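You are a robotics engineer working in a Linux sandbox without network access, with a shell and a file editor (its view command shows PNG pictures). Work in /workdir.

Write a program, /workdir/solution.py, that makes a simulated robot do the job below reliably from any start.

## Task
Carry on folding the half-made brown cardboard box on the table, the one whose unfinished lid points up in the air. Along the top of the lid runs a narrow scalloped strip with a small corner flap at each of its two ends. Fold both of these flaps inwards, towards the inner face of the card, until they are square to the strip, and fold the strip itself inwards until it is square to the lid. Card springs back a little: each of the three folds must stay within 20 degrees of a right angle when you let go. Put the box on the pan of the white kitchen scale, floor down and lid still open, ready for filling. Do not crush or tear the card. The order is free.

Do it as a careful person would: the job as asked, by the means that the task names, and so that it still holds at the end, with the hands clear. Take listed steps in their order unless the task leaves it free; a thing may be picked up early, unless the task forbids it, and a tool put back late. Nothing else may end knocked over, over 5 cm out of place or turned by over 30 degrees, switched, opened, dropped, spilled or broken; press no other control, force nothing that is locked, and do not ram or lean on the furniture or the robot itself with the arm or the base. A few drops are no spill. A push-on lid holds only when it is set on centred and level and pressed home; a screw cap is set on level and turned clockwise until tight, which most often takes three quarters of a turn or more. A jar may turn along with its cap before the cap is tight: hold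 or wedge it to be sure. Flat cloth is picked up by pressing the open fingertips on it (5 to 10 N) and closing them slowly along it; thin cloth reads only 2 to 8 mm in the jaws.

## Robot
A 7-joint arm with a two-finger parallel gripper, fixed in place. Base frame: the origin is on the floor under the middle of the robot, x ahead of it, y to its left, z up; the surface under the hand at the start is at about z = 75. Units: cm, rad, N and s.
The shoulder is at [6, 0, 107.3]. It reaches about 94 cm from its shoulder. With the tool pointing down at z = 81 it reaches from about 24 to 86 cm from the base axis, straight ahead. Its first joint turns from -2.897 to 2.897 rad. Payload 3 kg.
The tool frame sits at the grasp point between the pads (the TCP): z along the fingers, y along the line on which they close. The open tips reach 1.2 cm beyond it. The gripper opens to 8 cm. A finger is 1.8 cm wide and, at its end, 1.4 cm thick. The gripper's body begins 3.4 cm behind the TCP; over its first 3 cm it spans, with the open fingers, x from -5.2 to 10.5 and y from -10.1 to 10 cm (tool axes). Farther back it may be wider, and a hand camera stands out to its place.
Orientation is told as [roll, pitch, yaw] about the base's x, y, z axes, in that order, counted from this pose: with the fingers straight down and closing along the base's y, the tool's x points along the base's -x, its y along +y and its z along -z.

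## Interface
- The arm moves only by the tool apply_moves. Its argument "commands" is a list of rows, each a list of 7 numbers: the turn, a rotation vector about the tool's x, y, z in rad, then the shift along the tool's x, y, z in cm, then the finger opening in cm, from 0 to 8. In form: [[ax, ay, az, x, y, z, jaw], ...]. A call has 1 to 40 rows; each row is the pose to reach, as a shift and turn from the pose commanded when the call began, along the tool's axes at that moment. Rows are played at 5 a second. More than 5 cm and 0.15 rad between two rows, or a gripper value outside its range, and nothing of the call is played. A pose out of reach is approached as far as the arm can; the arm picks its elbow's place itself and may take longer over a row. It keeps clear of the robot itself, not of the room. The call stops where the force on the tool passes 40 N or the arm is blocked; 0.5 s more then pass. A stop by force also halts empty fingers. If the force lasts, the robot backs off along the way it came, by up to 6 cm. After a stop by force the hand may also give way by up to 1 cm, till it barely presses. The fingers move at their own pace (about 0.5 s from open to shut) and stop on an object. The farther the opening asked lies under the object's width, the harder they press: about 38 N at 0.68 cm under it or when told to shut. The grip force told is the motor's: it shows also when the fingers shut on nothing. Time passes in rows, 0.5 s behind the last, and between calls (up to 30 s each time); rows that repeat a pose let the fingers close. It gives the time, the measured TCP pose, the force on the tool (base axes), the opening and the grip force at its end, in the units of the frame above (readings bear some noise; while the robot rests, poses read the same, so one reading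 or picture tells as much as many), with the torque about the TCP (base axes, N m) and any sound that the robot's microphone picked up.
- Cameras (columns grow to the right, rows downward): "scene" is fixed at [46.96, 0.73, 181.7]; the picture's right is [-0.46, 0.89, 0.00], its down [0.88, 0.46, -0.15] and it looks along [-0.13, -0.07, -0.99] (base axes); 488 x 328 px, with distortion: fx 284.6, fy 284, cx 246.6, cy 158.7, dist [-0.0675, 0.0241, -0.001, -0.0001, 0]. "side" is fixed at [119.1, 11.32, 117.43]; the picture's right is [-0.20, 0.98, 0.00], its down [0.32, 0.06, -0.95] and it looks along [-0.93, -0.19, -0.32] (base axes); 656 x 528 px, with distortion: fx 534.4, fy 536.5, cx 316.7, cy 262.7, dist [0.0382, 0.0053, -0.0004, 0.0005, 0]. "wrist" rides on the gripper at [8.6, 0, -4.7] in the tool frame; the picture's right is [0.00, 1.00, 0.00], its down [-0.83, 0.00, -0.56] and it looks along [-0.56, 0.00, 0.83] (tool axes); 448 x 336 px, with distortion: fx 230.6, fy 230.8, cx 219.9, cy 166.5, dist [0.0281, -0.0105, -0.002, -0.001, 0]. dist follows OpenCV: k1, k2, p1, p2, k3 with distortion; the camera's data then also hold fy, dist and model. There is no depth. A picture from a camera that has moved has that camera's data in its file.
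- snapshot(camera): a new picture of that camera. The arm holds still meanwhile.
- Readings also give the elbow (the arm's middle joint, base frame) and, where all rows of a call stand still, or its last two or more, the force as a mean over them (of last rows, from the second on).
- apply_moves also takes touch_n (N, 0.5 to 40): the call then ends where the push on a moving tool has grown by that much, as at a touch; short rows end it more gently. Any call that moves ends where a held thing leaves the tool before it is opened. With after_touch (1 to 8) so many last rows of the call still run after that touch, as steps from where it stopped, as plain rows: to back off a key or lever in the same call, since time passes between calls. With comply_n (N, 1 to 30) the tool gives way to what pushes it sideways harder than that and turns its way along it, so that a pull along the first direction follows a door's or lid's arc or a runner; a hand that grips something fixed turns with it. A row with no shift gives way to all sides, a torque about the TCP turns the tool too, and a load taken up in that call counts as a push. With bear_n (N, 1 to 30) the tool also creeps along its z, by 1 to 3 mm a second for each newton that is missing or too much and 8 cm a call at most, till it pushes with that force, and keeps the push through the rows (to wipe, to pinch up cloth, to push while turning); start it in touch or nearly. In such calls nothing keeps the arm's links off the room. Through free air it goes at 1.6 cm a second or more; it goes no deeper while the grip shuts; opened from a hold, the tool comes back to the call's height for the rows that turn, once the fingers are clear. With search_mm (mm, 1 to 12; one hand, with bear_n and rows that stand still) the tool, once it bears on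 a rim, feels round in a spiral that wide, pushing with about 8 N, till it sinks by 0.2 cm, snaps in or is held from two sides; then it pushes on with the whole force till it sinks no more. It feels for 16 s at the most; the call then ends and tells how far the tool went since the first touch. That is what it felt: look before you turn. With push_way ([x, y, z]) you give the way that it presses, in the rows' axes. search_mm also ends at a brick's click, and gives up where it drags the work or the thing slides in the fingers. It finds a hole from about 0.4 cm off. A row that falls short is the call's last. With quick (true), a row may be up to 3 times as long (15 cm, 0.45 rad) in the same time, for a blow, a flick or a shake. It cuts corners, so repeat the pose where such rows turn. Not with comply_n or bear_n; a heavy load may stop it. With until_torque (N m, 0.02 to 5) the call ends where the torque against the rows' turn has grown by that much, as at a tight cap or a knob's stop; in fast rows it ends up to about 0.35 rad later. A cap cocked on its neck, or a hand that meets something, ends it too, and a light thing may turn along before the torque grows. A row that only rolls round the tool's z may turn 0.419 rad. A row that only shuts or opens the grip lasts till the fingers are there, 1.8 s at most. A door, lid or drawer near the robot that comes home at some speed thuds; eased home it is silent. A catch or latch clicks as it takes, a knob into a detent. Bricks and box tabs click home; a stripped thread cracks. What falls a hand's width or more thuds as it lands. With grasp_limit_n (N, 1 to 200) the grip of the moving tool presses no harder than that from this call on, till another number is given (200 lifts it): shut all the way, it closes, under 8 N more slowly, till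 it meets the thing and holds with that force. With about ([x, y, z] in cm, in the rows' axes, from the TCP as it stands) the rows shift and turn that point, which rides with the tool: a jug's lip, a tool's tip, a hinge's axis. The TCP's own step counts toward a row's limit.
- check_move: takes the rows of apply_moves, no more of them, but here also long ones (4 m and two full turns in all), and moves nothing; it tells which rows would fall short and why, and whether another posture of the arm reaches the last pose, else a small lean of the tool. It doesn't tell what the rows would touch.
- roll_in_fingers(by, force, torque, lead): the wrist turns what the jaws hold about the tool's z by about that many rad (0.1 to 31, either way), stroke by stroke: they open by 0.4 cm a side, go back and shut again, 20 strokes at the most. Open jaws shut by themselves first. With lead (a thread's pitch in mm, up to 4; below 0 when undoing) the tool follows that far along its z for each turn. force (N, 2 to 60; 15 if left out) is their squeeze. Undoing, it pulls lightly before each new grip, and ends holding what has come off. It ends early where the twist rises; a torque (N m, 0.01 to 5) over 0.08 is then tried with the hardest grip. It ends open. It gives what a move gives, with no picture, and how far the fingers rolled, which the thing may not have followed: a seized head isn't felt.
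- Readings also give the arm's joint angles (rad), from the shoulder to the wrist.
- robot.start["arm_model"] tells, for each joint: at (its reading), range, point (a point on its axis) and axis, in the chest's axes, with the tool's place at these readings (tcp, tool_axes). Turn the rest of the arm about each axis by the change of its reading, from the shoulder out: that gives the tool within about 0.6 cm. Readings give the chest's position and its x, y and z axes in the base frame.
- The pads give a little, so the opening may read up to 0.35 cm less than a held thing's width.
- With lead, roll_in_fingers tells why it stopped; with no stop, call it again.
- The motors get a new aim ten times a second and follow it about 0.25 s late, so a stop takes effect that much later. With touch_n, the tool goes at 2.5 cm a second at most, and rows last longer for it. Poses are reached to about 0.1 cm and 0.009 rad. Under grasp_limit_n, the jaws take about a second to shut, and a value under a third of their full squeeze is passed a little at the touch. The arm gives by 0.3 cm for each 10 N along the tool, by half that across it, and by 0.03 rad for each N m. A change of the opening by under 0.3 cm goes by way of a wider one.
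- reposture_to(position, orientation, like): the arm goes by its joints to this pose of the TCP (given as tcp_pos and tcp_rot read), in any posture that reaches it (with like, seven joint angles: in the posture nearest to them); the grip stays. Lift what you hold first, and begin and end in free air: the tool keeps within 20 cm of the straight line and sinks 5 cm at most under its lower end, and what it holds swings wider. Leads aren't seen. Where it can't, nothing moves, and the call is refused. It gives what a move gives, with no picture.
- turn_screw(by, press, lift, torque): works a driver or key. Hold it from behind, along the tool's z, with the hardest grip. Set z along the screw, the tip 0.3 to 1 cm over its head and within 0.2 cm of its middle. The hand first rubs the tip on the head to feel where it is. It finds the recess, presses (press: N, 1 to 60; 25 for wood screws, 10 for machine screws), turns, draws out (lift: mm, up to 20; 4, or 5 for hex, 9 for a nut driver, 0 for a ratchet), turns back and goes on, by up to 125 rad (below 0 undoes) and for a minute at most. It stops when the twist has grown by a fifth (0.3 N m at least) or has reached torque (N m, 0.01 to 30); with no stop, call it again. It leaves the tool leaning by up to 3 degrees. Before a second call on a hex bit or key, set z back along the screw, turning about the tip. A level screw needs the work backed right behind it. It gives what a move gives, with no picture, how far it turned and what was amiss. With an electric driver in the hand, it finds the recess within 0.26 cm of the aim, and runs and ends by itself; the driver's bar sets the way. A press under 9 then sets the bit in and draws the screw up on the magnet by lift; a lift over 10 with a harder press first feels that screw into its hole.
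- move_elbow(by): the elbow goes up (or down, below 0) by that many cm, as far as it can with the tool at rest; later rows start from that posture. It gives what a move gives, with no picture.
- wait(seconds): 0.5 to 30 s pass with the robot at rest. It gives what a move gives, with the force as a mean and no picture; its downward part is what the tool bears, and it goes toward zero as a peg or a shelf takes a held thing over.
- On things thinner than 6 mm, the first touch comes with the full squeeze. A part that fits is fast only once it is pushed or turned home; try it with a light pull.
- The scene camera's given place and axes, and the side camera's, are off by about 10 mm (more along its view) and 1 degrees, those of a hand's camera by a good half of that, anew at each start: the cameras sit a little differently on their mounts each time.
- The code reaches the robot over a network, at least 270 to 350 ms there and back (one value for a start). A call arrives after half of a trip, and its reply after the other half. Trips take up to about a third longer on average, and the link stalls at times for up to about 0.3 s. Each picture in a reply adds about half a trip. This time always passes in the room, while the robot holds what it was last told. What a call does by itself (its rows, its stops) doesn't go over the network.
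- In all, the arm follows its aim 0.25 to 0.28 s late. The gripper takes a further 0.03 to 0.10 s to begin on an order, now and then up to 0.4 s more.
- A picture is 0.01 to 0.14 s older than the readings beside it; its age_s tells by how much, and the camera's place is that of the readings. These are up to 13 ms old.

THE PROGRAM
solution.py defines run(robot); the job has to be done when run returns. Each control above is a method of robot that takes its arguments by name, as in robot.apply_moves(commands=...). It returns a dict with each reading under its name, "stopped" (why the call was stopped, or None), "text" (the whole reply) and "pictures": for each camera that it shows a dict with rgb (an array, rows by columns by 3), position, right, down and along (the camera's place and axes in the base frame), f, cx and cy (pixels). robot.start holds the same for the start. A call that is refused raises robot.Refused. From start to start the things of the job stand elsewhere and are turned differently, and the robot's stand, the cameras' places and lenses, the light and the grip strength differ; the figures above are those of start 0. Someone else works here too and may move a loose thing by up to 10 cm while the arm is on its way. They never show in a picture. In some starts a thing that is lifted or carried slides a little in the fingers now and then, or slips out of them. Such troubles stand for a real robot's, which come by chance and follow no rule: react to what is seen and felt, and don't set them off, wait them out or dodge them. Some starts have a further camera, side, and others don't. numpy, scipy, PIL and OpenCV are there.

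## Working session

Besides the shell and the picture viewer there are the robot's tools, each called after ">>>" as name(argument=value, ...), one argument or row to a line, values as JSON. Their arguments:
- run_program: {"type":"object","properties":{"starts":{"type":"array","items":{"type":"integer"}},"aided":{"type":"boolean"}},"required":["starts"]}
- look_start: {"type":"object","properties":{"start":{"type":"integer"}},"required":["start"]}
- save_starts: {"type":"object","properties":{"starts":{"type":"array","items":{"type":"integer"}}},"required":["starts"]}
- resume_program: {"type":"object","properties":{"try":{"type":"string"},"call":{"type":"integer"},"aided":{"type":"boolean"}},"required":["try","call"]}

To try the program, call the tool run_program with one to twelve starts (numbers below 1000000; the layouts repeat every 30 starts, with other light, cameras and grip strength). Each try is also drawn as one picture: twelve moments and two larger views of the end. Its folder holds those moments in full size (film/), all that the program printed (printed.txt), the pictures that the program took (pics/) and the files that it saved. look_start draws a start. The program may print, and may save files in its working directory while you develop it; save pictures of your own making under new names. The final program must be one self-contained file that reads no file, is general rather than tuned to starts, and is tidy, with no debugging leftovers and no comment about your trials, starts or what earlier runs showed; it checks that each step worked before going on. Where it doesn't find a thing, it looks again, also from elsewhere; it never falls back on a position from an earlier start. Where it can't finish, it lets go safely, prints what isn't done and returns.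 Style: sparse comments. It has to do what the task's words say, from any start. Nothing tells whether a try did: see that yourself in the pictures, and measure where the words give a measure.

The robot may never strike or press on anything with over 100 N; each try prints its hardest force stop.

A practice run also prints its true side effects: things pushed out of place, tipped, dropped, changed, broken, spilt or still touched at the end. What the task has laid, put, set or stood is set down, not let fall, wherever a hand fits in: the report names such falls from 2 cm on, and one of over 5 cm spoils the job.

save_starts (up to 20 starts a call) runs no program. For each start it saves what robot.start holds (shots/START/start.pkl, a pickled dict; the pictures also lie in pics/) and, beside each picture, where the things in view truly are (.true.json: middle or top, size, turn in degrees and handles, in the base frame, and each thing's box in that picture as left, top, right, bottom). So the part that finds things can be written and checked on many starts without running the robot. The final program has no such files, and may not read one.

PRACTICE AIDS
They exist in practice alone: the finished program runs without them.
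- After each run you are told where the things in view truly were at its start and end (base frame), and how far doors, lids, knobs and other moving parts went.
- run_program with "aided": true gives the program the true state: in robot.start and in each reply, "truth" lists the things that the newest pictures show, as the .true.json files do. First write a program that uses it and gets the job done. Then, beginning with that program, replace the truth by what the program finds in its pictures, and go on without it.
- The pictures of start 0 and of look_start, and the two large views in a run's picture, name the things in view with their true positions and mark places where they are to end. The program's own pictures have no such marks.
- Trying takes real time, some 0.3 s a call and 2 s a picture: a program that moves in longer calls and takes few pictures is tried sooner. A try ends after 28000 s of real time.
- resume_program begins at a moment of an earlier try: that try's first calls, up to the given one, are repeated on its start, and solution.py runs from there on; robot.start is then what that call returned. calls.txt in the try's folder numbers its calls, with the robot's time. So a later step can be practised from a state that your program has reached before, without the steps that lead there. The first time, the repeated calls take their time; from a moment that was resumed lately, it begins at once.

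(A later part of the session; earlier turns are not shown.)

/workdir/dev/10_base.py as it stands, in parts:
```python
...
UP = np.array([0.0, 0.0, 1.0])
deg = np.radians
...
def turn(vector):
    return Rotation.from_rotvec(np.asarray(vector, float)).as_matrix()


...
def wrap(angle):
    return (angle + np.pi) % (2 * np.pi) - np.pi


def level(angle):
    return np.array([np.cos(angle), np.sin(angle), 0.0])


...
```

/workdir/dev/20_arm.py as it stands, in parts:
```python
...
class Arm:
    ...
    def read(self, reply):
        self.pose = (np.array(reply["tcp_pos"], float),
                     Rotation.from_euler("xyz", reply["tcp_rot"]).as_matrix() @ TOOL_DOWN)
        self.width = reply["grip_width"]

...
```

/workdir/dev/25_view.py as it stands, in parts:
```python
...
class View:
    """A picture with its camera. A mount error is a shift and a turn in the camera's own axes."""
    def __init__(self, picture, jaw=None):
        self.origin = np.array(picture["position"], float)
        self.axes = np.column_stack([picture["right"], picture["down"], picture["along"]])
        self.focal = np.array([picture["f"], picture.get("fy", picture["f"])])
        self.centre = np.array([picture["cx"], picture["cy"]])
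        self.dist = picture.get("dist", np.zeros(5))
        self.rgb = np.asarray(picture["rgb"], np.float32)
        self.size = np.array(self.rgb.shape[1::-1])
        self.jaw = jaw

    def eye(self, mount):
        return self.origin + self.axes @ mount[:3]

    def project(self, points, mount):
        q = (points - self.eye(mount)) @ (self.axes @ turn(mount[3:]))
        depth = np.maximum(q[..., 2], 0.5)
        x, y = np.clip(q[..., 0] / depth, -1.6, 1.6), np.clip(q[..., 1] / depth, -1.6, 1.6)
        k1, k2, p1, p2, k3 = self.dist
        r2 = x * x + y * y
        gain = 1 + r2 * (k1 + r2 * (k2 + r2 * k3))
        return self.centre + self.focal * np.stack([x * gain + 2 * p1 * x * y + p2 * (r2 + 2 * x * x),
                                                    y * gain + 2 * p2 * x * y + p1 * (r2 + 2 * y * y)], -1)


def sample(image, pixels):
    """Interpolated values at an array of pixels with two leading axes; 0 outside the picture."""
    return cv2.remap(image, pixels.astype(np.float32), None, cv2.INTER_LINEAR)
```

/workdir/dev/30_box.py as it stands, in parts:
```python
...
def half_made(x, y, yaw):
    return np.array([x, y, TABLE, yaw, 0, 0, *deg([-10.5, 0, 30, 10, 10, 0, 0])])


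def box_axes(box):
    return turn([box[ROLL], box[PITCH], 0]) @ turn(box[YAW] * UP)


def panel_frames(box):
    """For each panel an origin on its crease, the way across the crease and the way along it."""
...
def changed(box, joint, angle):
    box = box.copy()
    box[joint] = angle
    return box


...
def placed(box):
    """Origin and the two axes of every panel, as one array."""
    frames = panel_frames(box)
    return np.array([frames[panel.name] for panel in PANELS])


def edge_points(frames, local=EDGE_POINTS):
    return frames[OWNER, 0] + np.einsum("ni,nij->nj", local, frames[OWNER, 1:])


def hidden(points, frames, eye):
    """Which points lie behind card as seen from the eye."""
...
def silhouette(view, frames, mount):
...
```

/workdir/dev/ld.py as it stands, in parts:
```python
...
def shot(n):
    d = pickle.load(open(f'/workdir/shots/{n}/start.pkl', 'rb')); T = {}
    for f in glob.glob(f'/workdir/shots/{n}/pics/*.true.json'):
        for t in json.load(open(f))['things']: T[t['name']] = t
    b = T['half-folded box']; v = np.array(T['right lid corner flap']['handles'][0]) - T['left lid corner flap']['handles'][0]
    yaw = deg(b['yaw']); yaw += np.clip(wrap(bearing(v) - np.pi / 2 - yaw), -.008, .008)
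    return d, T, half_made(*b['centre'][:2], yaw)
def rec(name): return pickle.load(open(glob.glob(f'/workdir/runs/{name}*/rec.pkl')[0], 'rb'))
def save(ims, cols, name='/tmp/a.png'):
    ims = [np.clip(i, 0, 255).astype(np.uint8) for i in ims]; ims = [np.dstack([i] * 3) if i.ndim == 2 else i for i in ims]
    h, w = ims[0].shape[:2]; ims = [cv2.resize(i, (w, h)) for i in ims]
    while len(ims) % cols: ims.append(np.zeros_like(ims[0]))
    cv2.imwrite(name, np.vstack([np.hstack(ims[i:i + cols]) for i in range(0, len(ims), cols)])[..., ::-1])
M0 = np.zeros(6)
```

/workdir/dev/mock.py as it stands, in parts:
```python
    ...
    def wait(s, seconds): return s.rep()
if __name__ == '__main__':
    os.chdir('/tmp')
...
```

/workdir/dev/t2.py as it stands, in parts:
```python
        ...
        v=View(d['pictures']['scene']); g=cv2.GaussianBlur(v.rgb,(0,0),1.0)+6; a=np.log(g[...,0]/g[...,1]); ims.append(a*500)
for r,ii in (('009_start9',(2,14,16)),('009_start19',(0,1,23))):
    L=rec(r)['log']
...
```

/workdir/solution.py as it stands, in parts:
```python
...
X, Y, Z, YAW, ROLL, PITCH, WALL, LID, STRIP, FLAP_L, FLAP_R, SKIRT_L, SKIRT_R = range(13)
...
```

View /tmp/a.png

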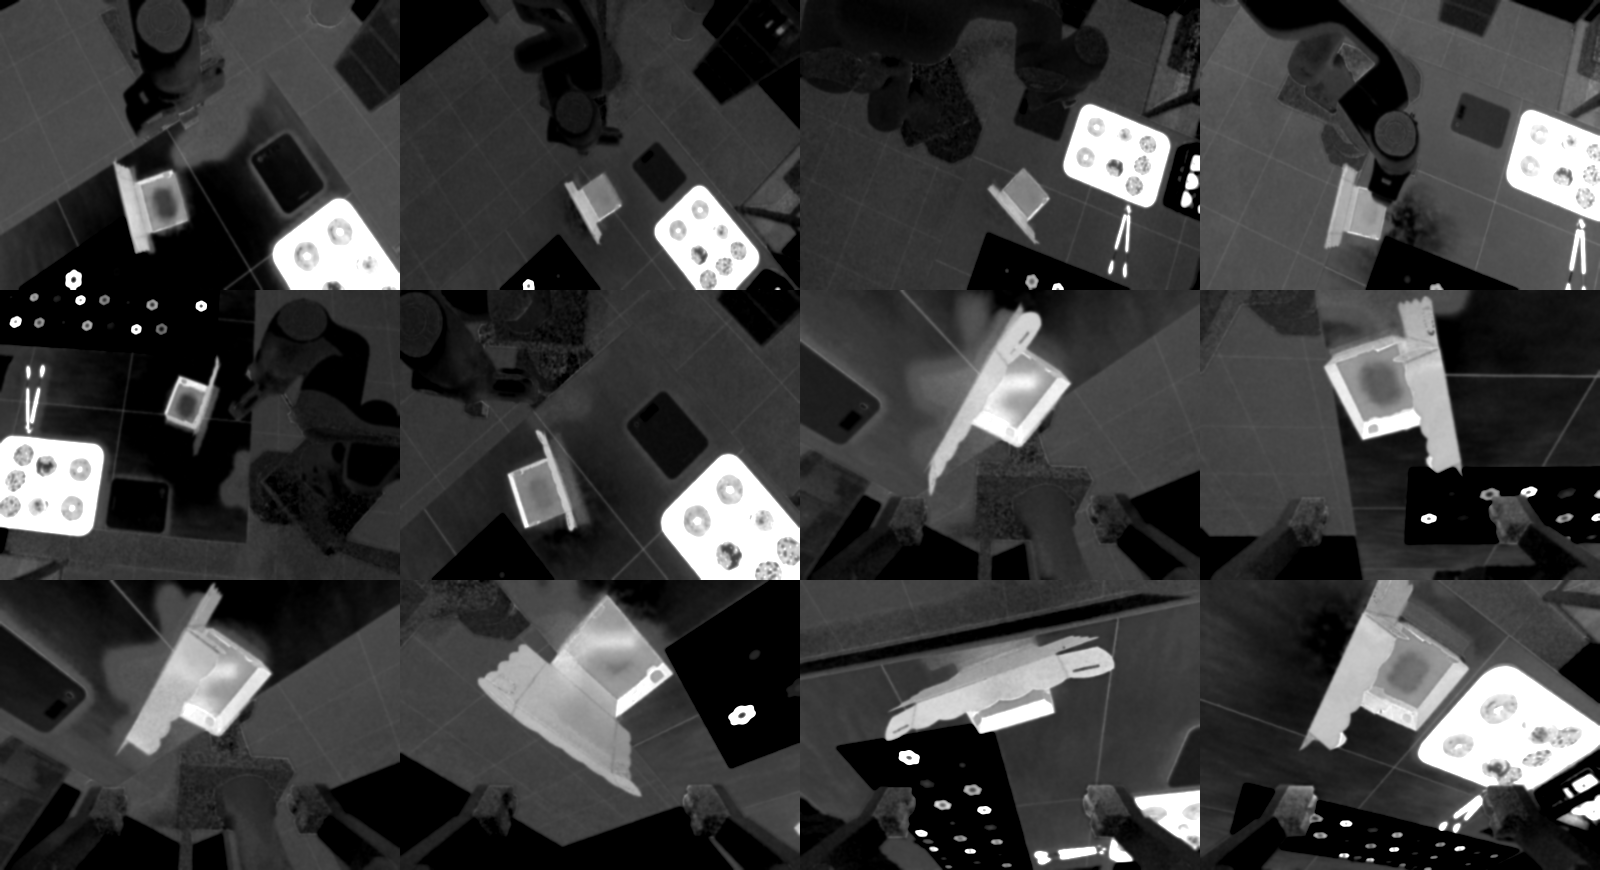

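```bash
cd /workdir/dev; python3 - <<'E'
s=open('25_view.py').read()
s=s.replace('''        self.rgb = np.asarray(picture["rgb"], np.float32)
        self.size = np.array(self.rgb.shape[1::-1])
        self.jaw = jaw
''','''        self.rgb = np.asarray(picture["rgb"], np.float32)
        self.free = np.ones(self.rgb.shape[:2], np.float32)
        if jaw is not None:
            rows, columns = np.indices(self.free.shape)
            x, y = (columns - self.centre[0]) / self.focal[0], (rows - self.centre[1]) / self.focal[1]
            self.free[(y > 0.24) & (np.abs(x) > 0.05 * jaw - 0.08)] = 0
        self.free[:2] = self.free[-2:] = self.free[:, :2] = self.free[:, -2:] = 0

        # Redness tells card from table and scale in light and shade alike.
        soft = cv2.GaussianBlur(self.rgb, (0, 0), 0.8) + 6
        self.red, yellow = np.log(soft[..., 0] / soft[..., 1]), np.log(soft[..., 1] / soft[..., 2])
        self.light = cv2.GaussianBlur(self.rgb.mean(2), (0, 0), 0.5)
        self.glare = np.clip((soft[..., 0] - 250) / 8, 0, 1)
        plain = (self.red > -0.05) & (self.red < 0.24) & (self.light > 40) & (self.glare == 0)
        self.table_red = np.percentile(self.red[plain], 65) if plain.sum() > 500 else 0.12
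        self.card = (np.clip((self.red - self.table_red - 0.05) / 0.08, 0, 1)
                     * np.clip((0.35 - self.red + yellow) / 0.15, 0, 1)).astype(np.float32)
        self.features = np.dstack([self.light / 60, np.minimum(self.red, 0.55) / 0.15]).astype(np.float32)
''')
open('25_view.py','w').write(s)
E
cat > 35_fit.py <<'E'
# ---------------------------------------------------------------- finding the box

MOUNT_SPREAD = np.array([0.5, 0.5, 0.5, 0.009, 0.009, 0.009])
NO_ERROR = np.zeros(6)
FLAT_SPREAD = np.array([5, 5, 0.02, 0.5, 0.002, 0.002, *deg([6, 4, 10, 10, 10, 2, 2])])
LOOSE_SPREAD = np.array([5, 5, 1.0, 0.5, 0.1, 0.1, *FLAT_SPREAD[WALL:]])
TOP = np.array([panel.name == "strip" or panel.name[0] == "flap" for panel in PANELS])[OWNER]


def inner_points(box):
    """Points spread over the walls and the lid."""
    points = []
    for panel, frame in zip(PANELS, placed(box)):
        if panel.name in ("front", "back", "lid", "strip") or panel.name[0] in ("side", "skirt"):
            low, high = panel.outline.min(0) + 0.8, panel.outline.max(0) - 0.8
            axes = [np.linspace(a, b, max(2, round((b - a) / 2.5) + 1)) for a, b in zip(low, high)]
            points.append(frame[0] + np.stack(np.meshgrid(*axes), -1).reshape(-1, 2) @ frame[1:])
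    return np.vstack(points)


def overlap(views, box, mount):
    """Agreement of the box's silhouettes with the card in the pictures; 1 is all card."""
    frames, gain = placed(box), 0.0
    for view in views:
        inside = silhouette(view, frames, mount) > 0
        weight = 23.0 * (view.focal[0] / np.linalg.norm(frames[2, 0] + 8 * UP - view.origin)) ** 2 * 12
        gain += ((2 * view.card[inside] - 1 + view.glare[inside]).clip(max=1) @ view.free[inside]) / weight
    return gain / len(views)


def climb(score, start, steps, rounds=3):
    """Pattern search along the given steps, halving them each round."""
    best, top = start, score(start)
    for scale in 0.5 ** np.arange(rounds):
        for _ in range(8):
            before = top
            for step in steps:
                for trial in (best + scale * step, best - scale * step):
                    value = score(trial)
                    if value > top:
                        best, top = trial, value
                        break
            if top == before:
                break
    return best, top


def rough_boxes(views, mount, shape, centre, radius, count):
    """Places, best first, where a box with the folds of `shape` fills the card seen in the views."""
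    cell, margin = 1.25, 14
    reach = int(radius / cell) + margin
    ticks = cell * np.arange(-reach, reach + 1)
    ground = np.stack([*np.meshgrid(centre[0] + ticks, centre[1] + ticks), np.zeros((len(ticks),) * 2)], -1)
    shape = np.array([0, 0, shape[Z], 0, 0, 0, *shape[WALL:]])
    points = inner_points(shape)
    storey = np.round(points[:, 2] / cell).astype(int)
    volume = {}
    for k in set(storey):
        pixels = [view.project(ground + k * cell * UP, mount) for view in views]
        volume[k] = sum(sample((view.card - 0.35) * view.free, p) for view, p in zip(views, pixels))
    size = len(ticks) - 2 * margin
    yaws = deg(np.arange(0, 360, 10))
    scores = np.zeros((len(yaws), size, size), np.float32)
    for layer, yaw in zip(scores, yaws):
        cells = np.clip(np.round(points @ turn(yaw * UP).T / cell).astype(int) + margin, 0, 2 * margin)
        for (i, j, _), k in zip(cells, storey):
            layer += volume[k][j:j + size, i:i + size]
    places = ground[margin:-margin, margin:-margin]
    distance = np.hypot(places[..., 0], places[..., 1])
    scores[:, (distance < 22) | (distance > 95)] = -np.inf
    peaks = np.argwhere((scores == ndimage.maximum_filter(scores, (7, 5, 5), mode=("wrap", "nearest", "nearest"))) & (scores > 0))
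    peaks = peaks[np.argsort(-scores[tuple(peaks.T)])[:count]]
    steps = np.eye(13)[[X, Y, YAW]] * [[1.0], [1.0], [0.1]]
    found = [climb(lambda b: overlap(views, b, mount), np.array([*places[j, i, :2], shape[Z], yaws[k], *shape[ROLL:]]),
                   steps, 2) for k, j, i in peaks]
    return sorted(found, key=lambda pair: -pair[1])


class Edges:
    """The box's visible edge points in one view, each with the nearest good edge in the picture."""

    def __init__(self, view, box, mount, reach, wanted=None):
        frames = placed(box)
        points = edge_points(frames)
        pixels = view.project(points, mount)
        tangent = view.project(edge_points(frames, EDGE_POINTS + 0.1 * EDGE_WAYS), mount) - pixels
        tangent /= np.linalg.norm(tangent, axis=1, keepdims=True) + 1e-9
        normal = tangent[:, ::-1] * [1, -1]
        mask = silhouette(view, frames, mount).astype(np.float32)
        ahead, behind = sample(mask, np.stack([pixels + 2.2 * normal, pixels - 2.2 * normal])) > 0.5
        normal[ahead & ~behind] *= -1
        keep = (ahead | behind) & (sample(view.free, pixels[None])[0] > 0.99)
        keep &= ~hidden(points, frames, view.eye(mount)) & (True if wanted is None else wanted)
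        self.view, self.index = view, np.flatnonzero(keep)
        self.normal, self.outer = normal[keep], (ahead != behind)[keep]
        self.weight = EDGE_WEIGHT[keep] * np.where(self.outer, 1.0, 0.4)
        self.target, self.strength = pixels[keep], np.zeros(keep.sum())
        if not keep.any():
            return

        offsets = np.arange(-reach - 4, reach + 5.0)
        line = pixels[keep, None] + offsets[:, None] * self.normal[:, None]
        profile = sum(sample(view.features, line + k * tangent[keep, None]) for k in (-1, 0, 1)) / 3
        slope = np.linalg.norm(profile[:, 4:-2] - profile[:, 2:-4], axis=2)
        left, middle, right = slope[:, :-2], slope[:, 1:-1], slope[:, 2:]
        red = profile[:, 1:, 1] + profile[:, :-1, 1]
        drop = (red[:, 1:-6] - red[:, 6:-1]) / 2
        inside = sample(view.card, line)[:, 2:-6]
        gate = np.where(self.outer[:, None], np.clip(np.abs(drop) / 0.6, 0, 1) * (0.2 + 0.8 * inside), 1)
        good = gate * middle / (middle + 0.4) * (middle >= left) * (middle >= right)
        good *= sample(view.free, line)[:, 4:-4]
        where = offsets[4:-4] + 0.5 * (left - right) / np.minimum(left - 2 * middle + right, -1e-6)
        near = good * np.exp(-0.5 * (offsets[4:-4] / (0.6 * reach)) ** 2)
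        pick = np.arange(len(line)), near.argmax(1)
        self.strength = good[pick]
        self.offset = np.where(self.strength > 0, where[pick], 0)
        self.target = pixels[keep] + self.offset[:, None] * self.normal

    def residuals(self, points, mount):
        return np.sum((self.view.project(points[self.index], mount) - self.target) * self.normal, 1)

    def support(self):
        """From 0 to 1 for each point: how well an edge in the picture bears it out."""
        if not len(self.index):
            return self.strength
        return np.clip(self.strength / 0.5, 0, 1) * np.exp(-0.5 * (self.offset / 1.5) ** 2)


def refine(views, box, spread, mount, mount_information, reaches, wanted=None):
    """Fit the box and the camera's mount to the edges. Returns both, and their information matrix."""
    state = np.concatenate([box, mount])
    mean = state.copy()
    prior = np.zeros((19, 19))
    prior[:13, :13], prior[13:, 13:] = np.diag(spread ** -2.0), mount_information
    for reach in reaches:
        edges = [Edges(view, state[:13], state[13:], reach, wanted) for view in views]
        weight = np.concatenate([e.weight * e.strength for e in edges]) * 0.25

        def residuals(s):
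            points = edge_points(placed(s[:13]))
            return np.concatenate([e.residuals(points, s[13:]) for e in edges])

        r = residuals(state)
        jacobian = np.column_stack([(residuals(state + d) - r) / 1e-4 for d in 1e-4 * np.eye(19)])
        step = np.zeros(19)
        for _ in range(5):
            w = weight / (1 + ((r + jacobian @ step) / max(0.7, 0.25 * reach)) ** 2)
            information = prior + jacobian.T @ (w[:, None] * jacobian)
            step = np.linalg.solve(information, prior @ (mean - state) - jacobian.T @ (w * r))
        state = state + step
    return state[:13], state[13:], information


def outline_match(view, box, mount):
    """Share of the box's silhouette that the picture bears out."""
    edges = Edges(view, box, mount, 3)
    return edges.support()[edges.outer].sum() / max(edges.outer.sum(), 25)


def evidence(views, box, mount, wanted=None):
    edges = [Edges(view, box, mount, 3, wanted) for view in views]
    return sum(e.weight @ (e.support() - 0.3) for e in edges) / len(views) + 250 * overlap(views, box, mount)


def scan_folds(views, box, mount):
    """Try the whole range of each of the three folds."""
    for joint, angles in ((STRIP, range(0, 100, 5)), (FLAP_L, range(-10, 130, 7)), (FLAP_R, range(-10, 130, 7))):
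        trials = [box] + [changed(box, joint, deg(angle)) for angle in angles]
        box = max(trials, key=lambda trial: evidence(views, trial, mount, TOP))
    return box


E
cat > t3.py <<'E'
from ld import *
import time
def overlay(v,box,mount,k=2):
    im=cv2.resize(np.clip(v.rgb,0,255).astype(np.uint8),None,fx=k,fy=k,interpolation=cv2.INTER_CUBIC); e=Edges(v,box,mount,3); px=v.project(edge_points(placed(box))[e.index],mount)
    for p,s,o in zip(px,e.support(),e.outer): cv2.circle(im,tuple(np.int32(((p+.5)*k-.5)*16)),20,((0,0,255) if o else (0,255,255)) if s>.5 else (255,0,255),-1,shift=4)
    return im
def surveys(name):
    L=rec(name)['log']; out=[]
    for tag in('s0','f1','f-1','strip','end'):
        l=[x for x in L if x['tag']==tag]
        if len(l)==3: out.append((tag,[View(x['pic'],x['width']) for x in l],l[-1]['box']))
    return out
def err(b,t):
    d=b-t; d[YAW]=wrap(d[YAW]); C=panel_frames(b)['strip'][0]-panel_frames(t)['strip'][0]
    return 'xyz %s yaw %5.1f ang %s C %s'%(d[:3],np.degrees(d[3]),np.degrees(d[6:11]).round(1),box_axes(t).T@C)
if __name__=='__main__':
  ims=[]
  for name in ('009_start9','009_start19'):
    for tag,V,t in surveys(name):
        t0=time.time()
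        b,m,I=refine(V,t,FLAT_SPREAD,M0,np.diag(MOUNT_SPREAD**-2),[14,10,7,5,3,3,3])
        print(name,tag,err(b,t),'m',m[:3],np.degrees(m[3:]),[round(outline_match(v,b,m),2) for v in V],round(overlap(V,b,m),2),round(time.time()-t0,1))
        if (name,tag) in(('009_start9','s0'),('009_start19','strip')): ims+=[overlay(v,b,m)[:520,150:750] for v in V]
  save(ims,3)
E
python3 t3.py
```

```text
009_start9 s0 xyz [ 0.1  0.  -0. ] yaw   0.1 ang [ 0.   0.1  0.3  1.  -0. ] C [-0.03  0.08  0.  ] m [-0.53  0.25 -0.59] [0.12 0.25 0.34] [np.float64(0.85), np.float64(0.86), np.float64(0.83)] 1.34 0.2
009_start9 f1 xyz [-0.  0. -0.] yaw   0.4 ang [-0.1  0.1  0.3  0.6 -1.6] C [-0.01 -0.08 -0.  ] m [-0.52  0.23 -0.66] [0.07 0.24 0.32] [np.float64(0.87), np.float64(0.89), np.float64(0.88)] 1.34 0.2
009_start9 f-1 xyz [ 0.03 -0.05 -0.  ] yaw   0.5 ang [ 0.2 -0.1  0.6 -0.3 -1.4] C [ 0.06 -0.04  0.  ] m [-0.52  0.18 -0.62] [0.02 0.24 0.32] [np.float64(0.9), np.float64(0.9), np.float64(0.86)] 1.36 0.2
009_start9 strip xyz [ 0.07  0.02 -0.  ] yaw  -0.1 ang [ 0.2 -0.2 -1.  -0.9  6.2] C [-0.03  0.08  0.01] m [-0.54  0.23 -0.64] [0.07 0.26 0.34] [np.float64(0.87), np.float64(0.91), np.float64(0.85)] 1.37 0.2
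009_start9 end xyz [ 0.11 -0.09 -0.  ] yaw   0.3 ang [ 0.2 -0.3  0.2 -1.3 -0.5] C [0.   0.07 0.01] m [-0.49  0.13 -0.54] [-0.06  0.22  0.38] [np.float64(0.87), np.float64(0.87), np.float64(0.94)] 1.77 0.2
009_start19 s0 xyz [ 0.02  0.03 -0.  ] yaw   0.2 ang [ 0.3 -0.4 -1.2 -0.7  0.3] C [ 0.05 -0.02  0.  ] m [-0.31  0.31 -0.14] [-0.32  0.01  0.1 ] [np.float64(0.92), np.float64(0.79), np.float64(0.93)] 1.49 0.2
009_start19 f1 xyz [-0.02  0.02 -0.  ] yaw   0.1 ang [ 0.3 -0.5 -0.  -0.  -0.2] C [0.01 0.01 0.  ] m [-0.19  0.31 -0.12] [-0.31 -0.13 -0.03] [np.float64(0.91), np.float64(0.81), np.float64(0.95)] 1.42 0.2
009_start19 f-1 xyz [ 0.01  0.05 -0.  ] yaw   0.2 ang [ 0.4 -0.5 -0.6 -0.9  0.1] C [0.05 0.   0.01] m [-0.23  0.34 -0.1 ] [-0.28 -0.11  0.  ] [np.float64(0.91), np.float64(0.83), np.float64(0.94)] 1.46 0.2
009_start19 strip xyz [ 0.03  0.08 -0.  ] yaw   0.4 ang [ 0.6 -1.  -0.4 -1.1 -0.7] C [ 0.03 -0.   -0.  ] m [-0.2   0.31 -0.12] [-0.34 -0.14 -0.03] [np.float64(0.89), np.float64(0.84), np.float64(0.94)] 1.44 0.2
009_start19 end xyz [ 0.04  0.03 -0.  ] yaw   0.3 ang [ 0.4 -0.5 -1.  -0.5  1.2] C [ 0.06 -0.03  0.  ] m [-0.19  0.37 -0.11] [-0.22 -0.11 -0.02] [np.float64(0.96), np.float64(0.94), np.float64(0.95)] 1.53 0.2
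```

View /tmp/a.png

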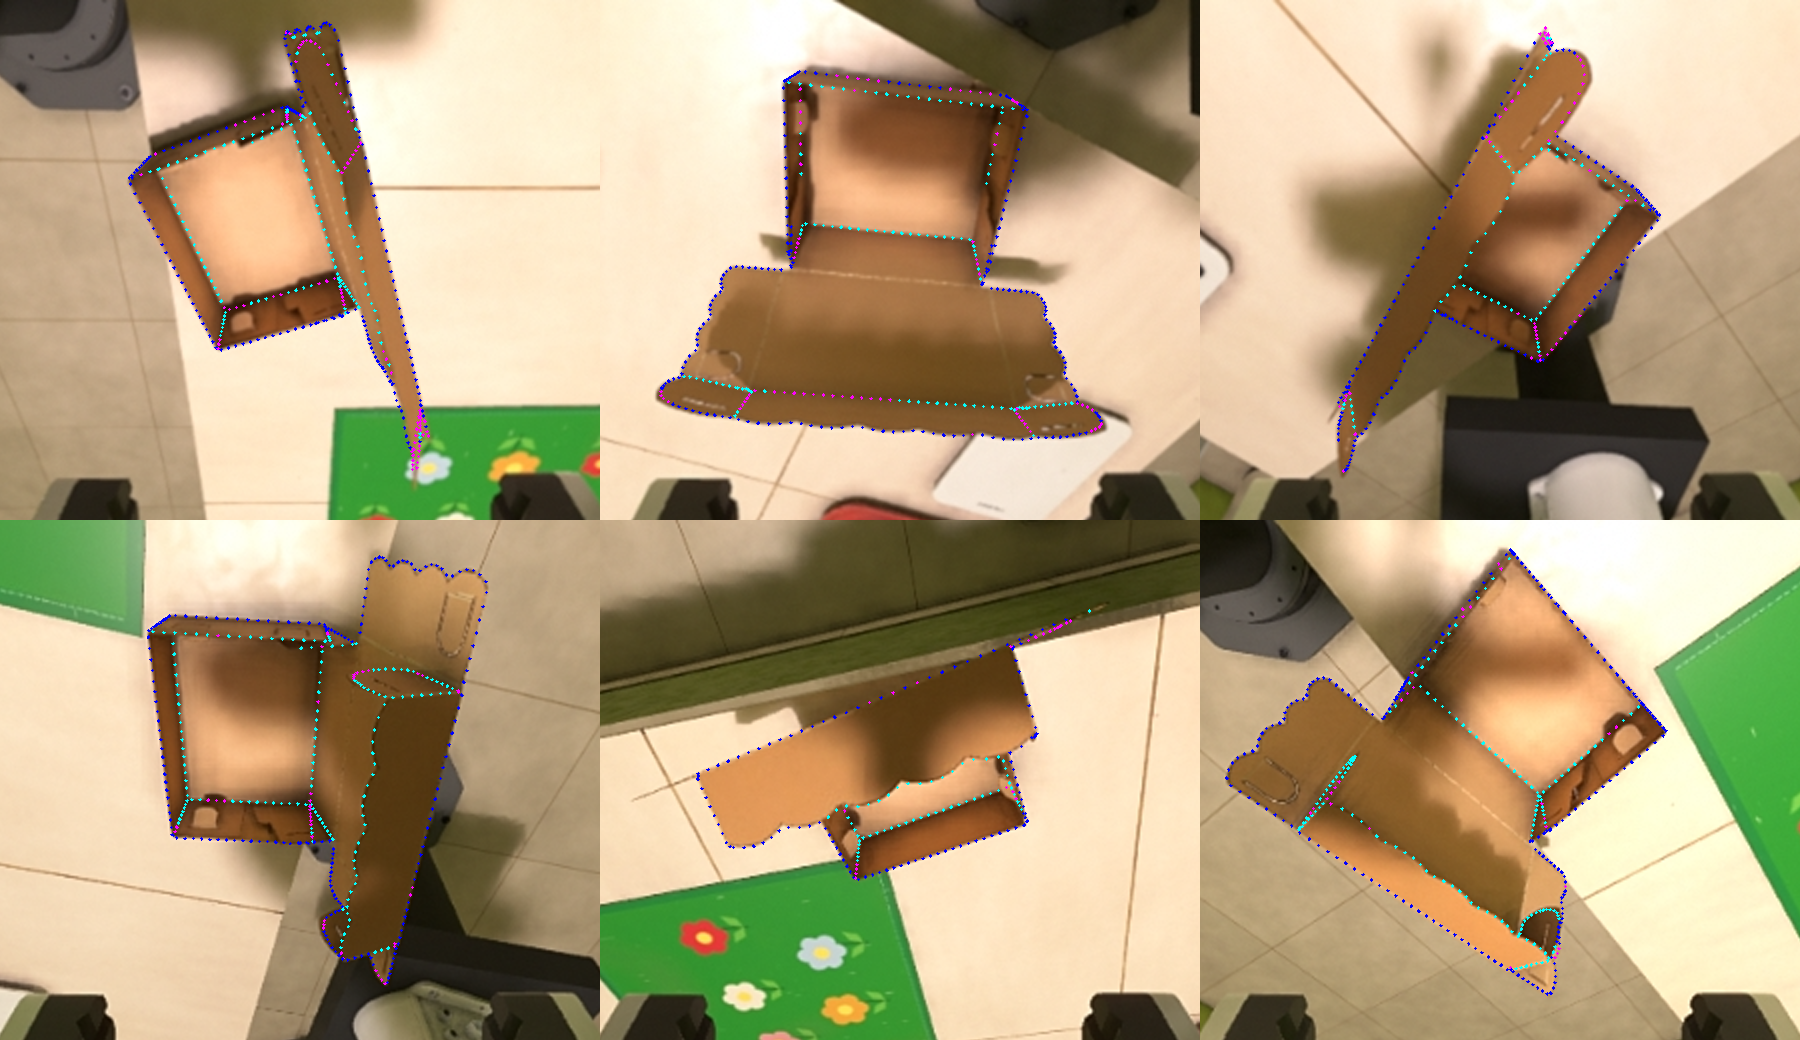

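```bash
cd /workdir/dev; cat > t4.py <<'E'
from t3 import *
ims=[]
for n in range(30):
    d,T,box=shot(n); out=[]
    for cam in('scene','side'):
        v=View(d['pictures'][cam]); t0=time.time()
        f=rough_boxes([v],M0,half_made(0,0,0),np.array([30,0,0]),90,8)
        b,s=f[0]; far=[x[1] for x in f if np.linalg.norm(x[0][:2]-box[:2])>12]
        out.append('%s e %.1f yaw %4.0f s %.2f other %.2f t %.1f'%(cam,np.linalg.norm(b[:2]-box[:2]),np.degrees(wrap(b[3]-box[3])),s,max(far+[-9]),time.time()-t0))
    print(n,*out)
    v=View(d['pictures']['scene']); p=T['kitchen scale pan']; ex=level(deg(p['yaw'])); ey=np.cross(UP,ex)
    u,w=np.meshgrid(np.arange(-15,15,1/5),np.arange(-19,15,1/5)); px=v.project(np.array(p['top'])+u[...,None]*ex+w[...,None]*ey,M0)
    g=cv2.GaussianBlur(v.rgb,(0,0),.8)+6
    ims+=[sample(v.rgb,px),np.dstack([sample(np.log(g[...,0]/g[...,2]),px)*500]*3)]
save(ims,12)
E
python3 t4.py
```

```text
0 scene e 1.2 yaw    0 s 0.93 other 0.14 t 0.4 side e 1.6 yaw   -1 s 1.36 other 0.52 t 0.7
1 scene e 1.3 yaw   -1 s 0.93 other -0.23 t 0.4 side e 2.8 yaw    0 s 1.62 other 0.72 t 0.8
2 scene e 0.8 yaw    1 s 0.94 other -9.00 t 0.4 side e 2.2 yaw    1 s 2.33 other 1.72 t 0.8
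3 scene e 2.4 yaw   -1 s 0.87 other 0.05 t 0.5 side e 0.2 yaw    0 s 1.04 other 0.20 t 0.5
4 scene e 0.8 yaw   -1 s 0.90 other -9.00 t 0.4 side e 18.8 yaw -179 s 1.97 other 1.97 t 1.1
5 scene e 1.6 yaw    1 s 1.51 other 0.08 t 0.4 side e 3.6 yaw   -0 s 1.08 other 0.26 t 0.5
6 scene e 1.4 yaw    1 s 0.80 other -0.24 t 0.5 side e 0.9 yaw    1 s 2.24 other 1.55 t 0.4
7 scene e 0.7 yaw    1 s 0.96 other -0.02 t 0.4 side e 2.3 yaw   -0 s 1.37 other 0.56 t 0.7
8 scene e 1.4 yaw    0 s 1.51 other 0.04 t 0.4 side e 1.1 yaw   -1 s 1.55 other -0.00 t 0.8
9 scene e 0.8 yaw   -1 s 0.85 other 0.05 t 0.4 side e 1.2 yaw    0 s 0.77 other 0.31 t 0.5
10 scene e 0.6 yaw   -1 s 1.27 other 0.05 t 0.4 side e 6.8 yaw   20 s 2.01 other 1.90 t 1.1
11 scene e 0.4 yaw    3 s 1.07 other -0.21 t 0.4 side e 1.9 yaw   93 s 1.49 other 1.30 t 0.7
12 scene e 2.2 yaw    0 s 1.11 other -0.21 t 0.3 side e 1.0 yaw   -2 s 1.62 other 0.73 t 0.7
13 scene e 1.1 yaw   -1 s 0.93 other -0.03 t 0.4 side e 0.8 yaw    0 s 1.67 other 0.79 t 0.8
14 scene e 0.8 yaw   -1 s 0.97 other -9.00 t 0.3 side e 1.5 yaw    0 s 1.96 other 1.27 t 0.6
15 scene e 1.8 yaw    1 s 1.19 other -9.00 t 0.4 side e 15.8 yaw  168 s 1.76 other 1.76 t 0.7
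16 scene e 2.5 yaw    4 s 0.72 other 0.15 t 0.3 side e 0.8 yaw    0 s 1.85 other 0.99 t 0.5
17 scene e 0.7 yaw   -1 s 1.06 other 0.01 t 0.3 side e 2.2 yaw    1 s 0.78 other 0.26 t 0.5
18 scene e 0.6 yaw    0 s 0.91 other 0.15 t 0.4 side e 1.1 yaw    3 s 2.34 other 1.77 t 0.6
19 scene e 0.9 yaw    0 s 1.09 other 0.10 t 0.4 side e 2.7 yaw  -13 s 1.69 other 1.63 t 0.9
20 scene e 0.2 yaw   -0 s 0.70 other -9.00 t 0.5 side e 1.6 yaw   -2 s 1.63 other 0.83 t 0.5
21 scene e 2.7 yaw   -0 s 0.91 other 0.13 t 0.4 side e 1.9 yaw    1 s 0.98 other 0.18 t 0.9
22 scene e 3.2 yaw    0 s 1.44 other -0.02 t 0.3 side e 3.5 yaw  -18 s 1.95 other 1.81 t 0.9
23 scene e 0.3 yaw    0 s 0.86 other -0.07 t 0.4 side e 0.7 yaw    0 s 1.42 other 0.48 t 0.7
24 scene e 3.5 yaw    1 s 0.82 other -0.06 t 0.4 side e 0.7 yaw   -1 s 2.18 other 1.58 t 0.8
25 scene e 1.8 yaw    2 s 0.65 other -9.00 t 0.5 side e 0.2 yaw    2 s 2.03 other 1.16 t 0.6
26 scene e 1.0 yaw    1 s 1.59 other 0.08 t 0.3 side e 0.8 yaw    1 s 1.86 other 1.06 t 0.7
27 scene e 1.6 yaw    2 s 1.40 other 0.09 t 0.5 side e 2.0 yaw    2 s 0.95 other 0.21 t 0.6
28 scene e 0.7 yaw   -1 s 1.15 other 0.02 t 0.3 side e 0.2 yaw   -1 s 2.36 other 1.70 t 0.8
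29 scene e 0.7 yaw    1 s 0.97 other -0.46 t 0.4 side e 1.4 yaw   -0 s 1.19 other 0.39 t 0.6
```

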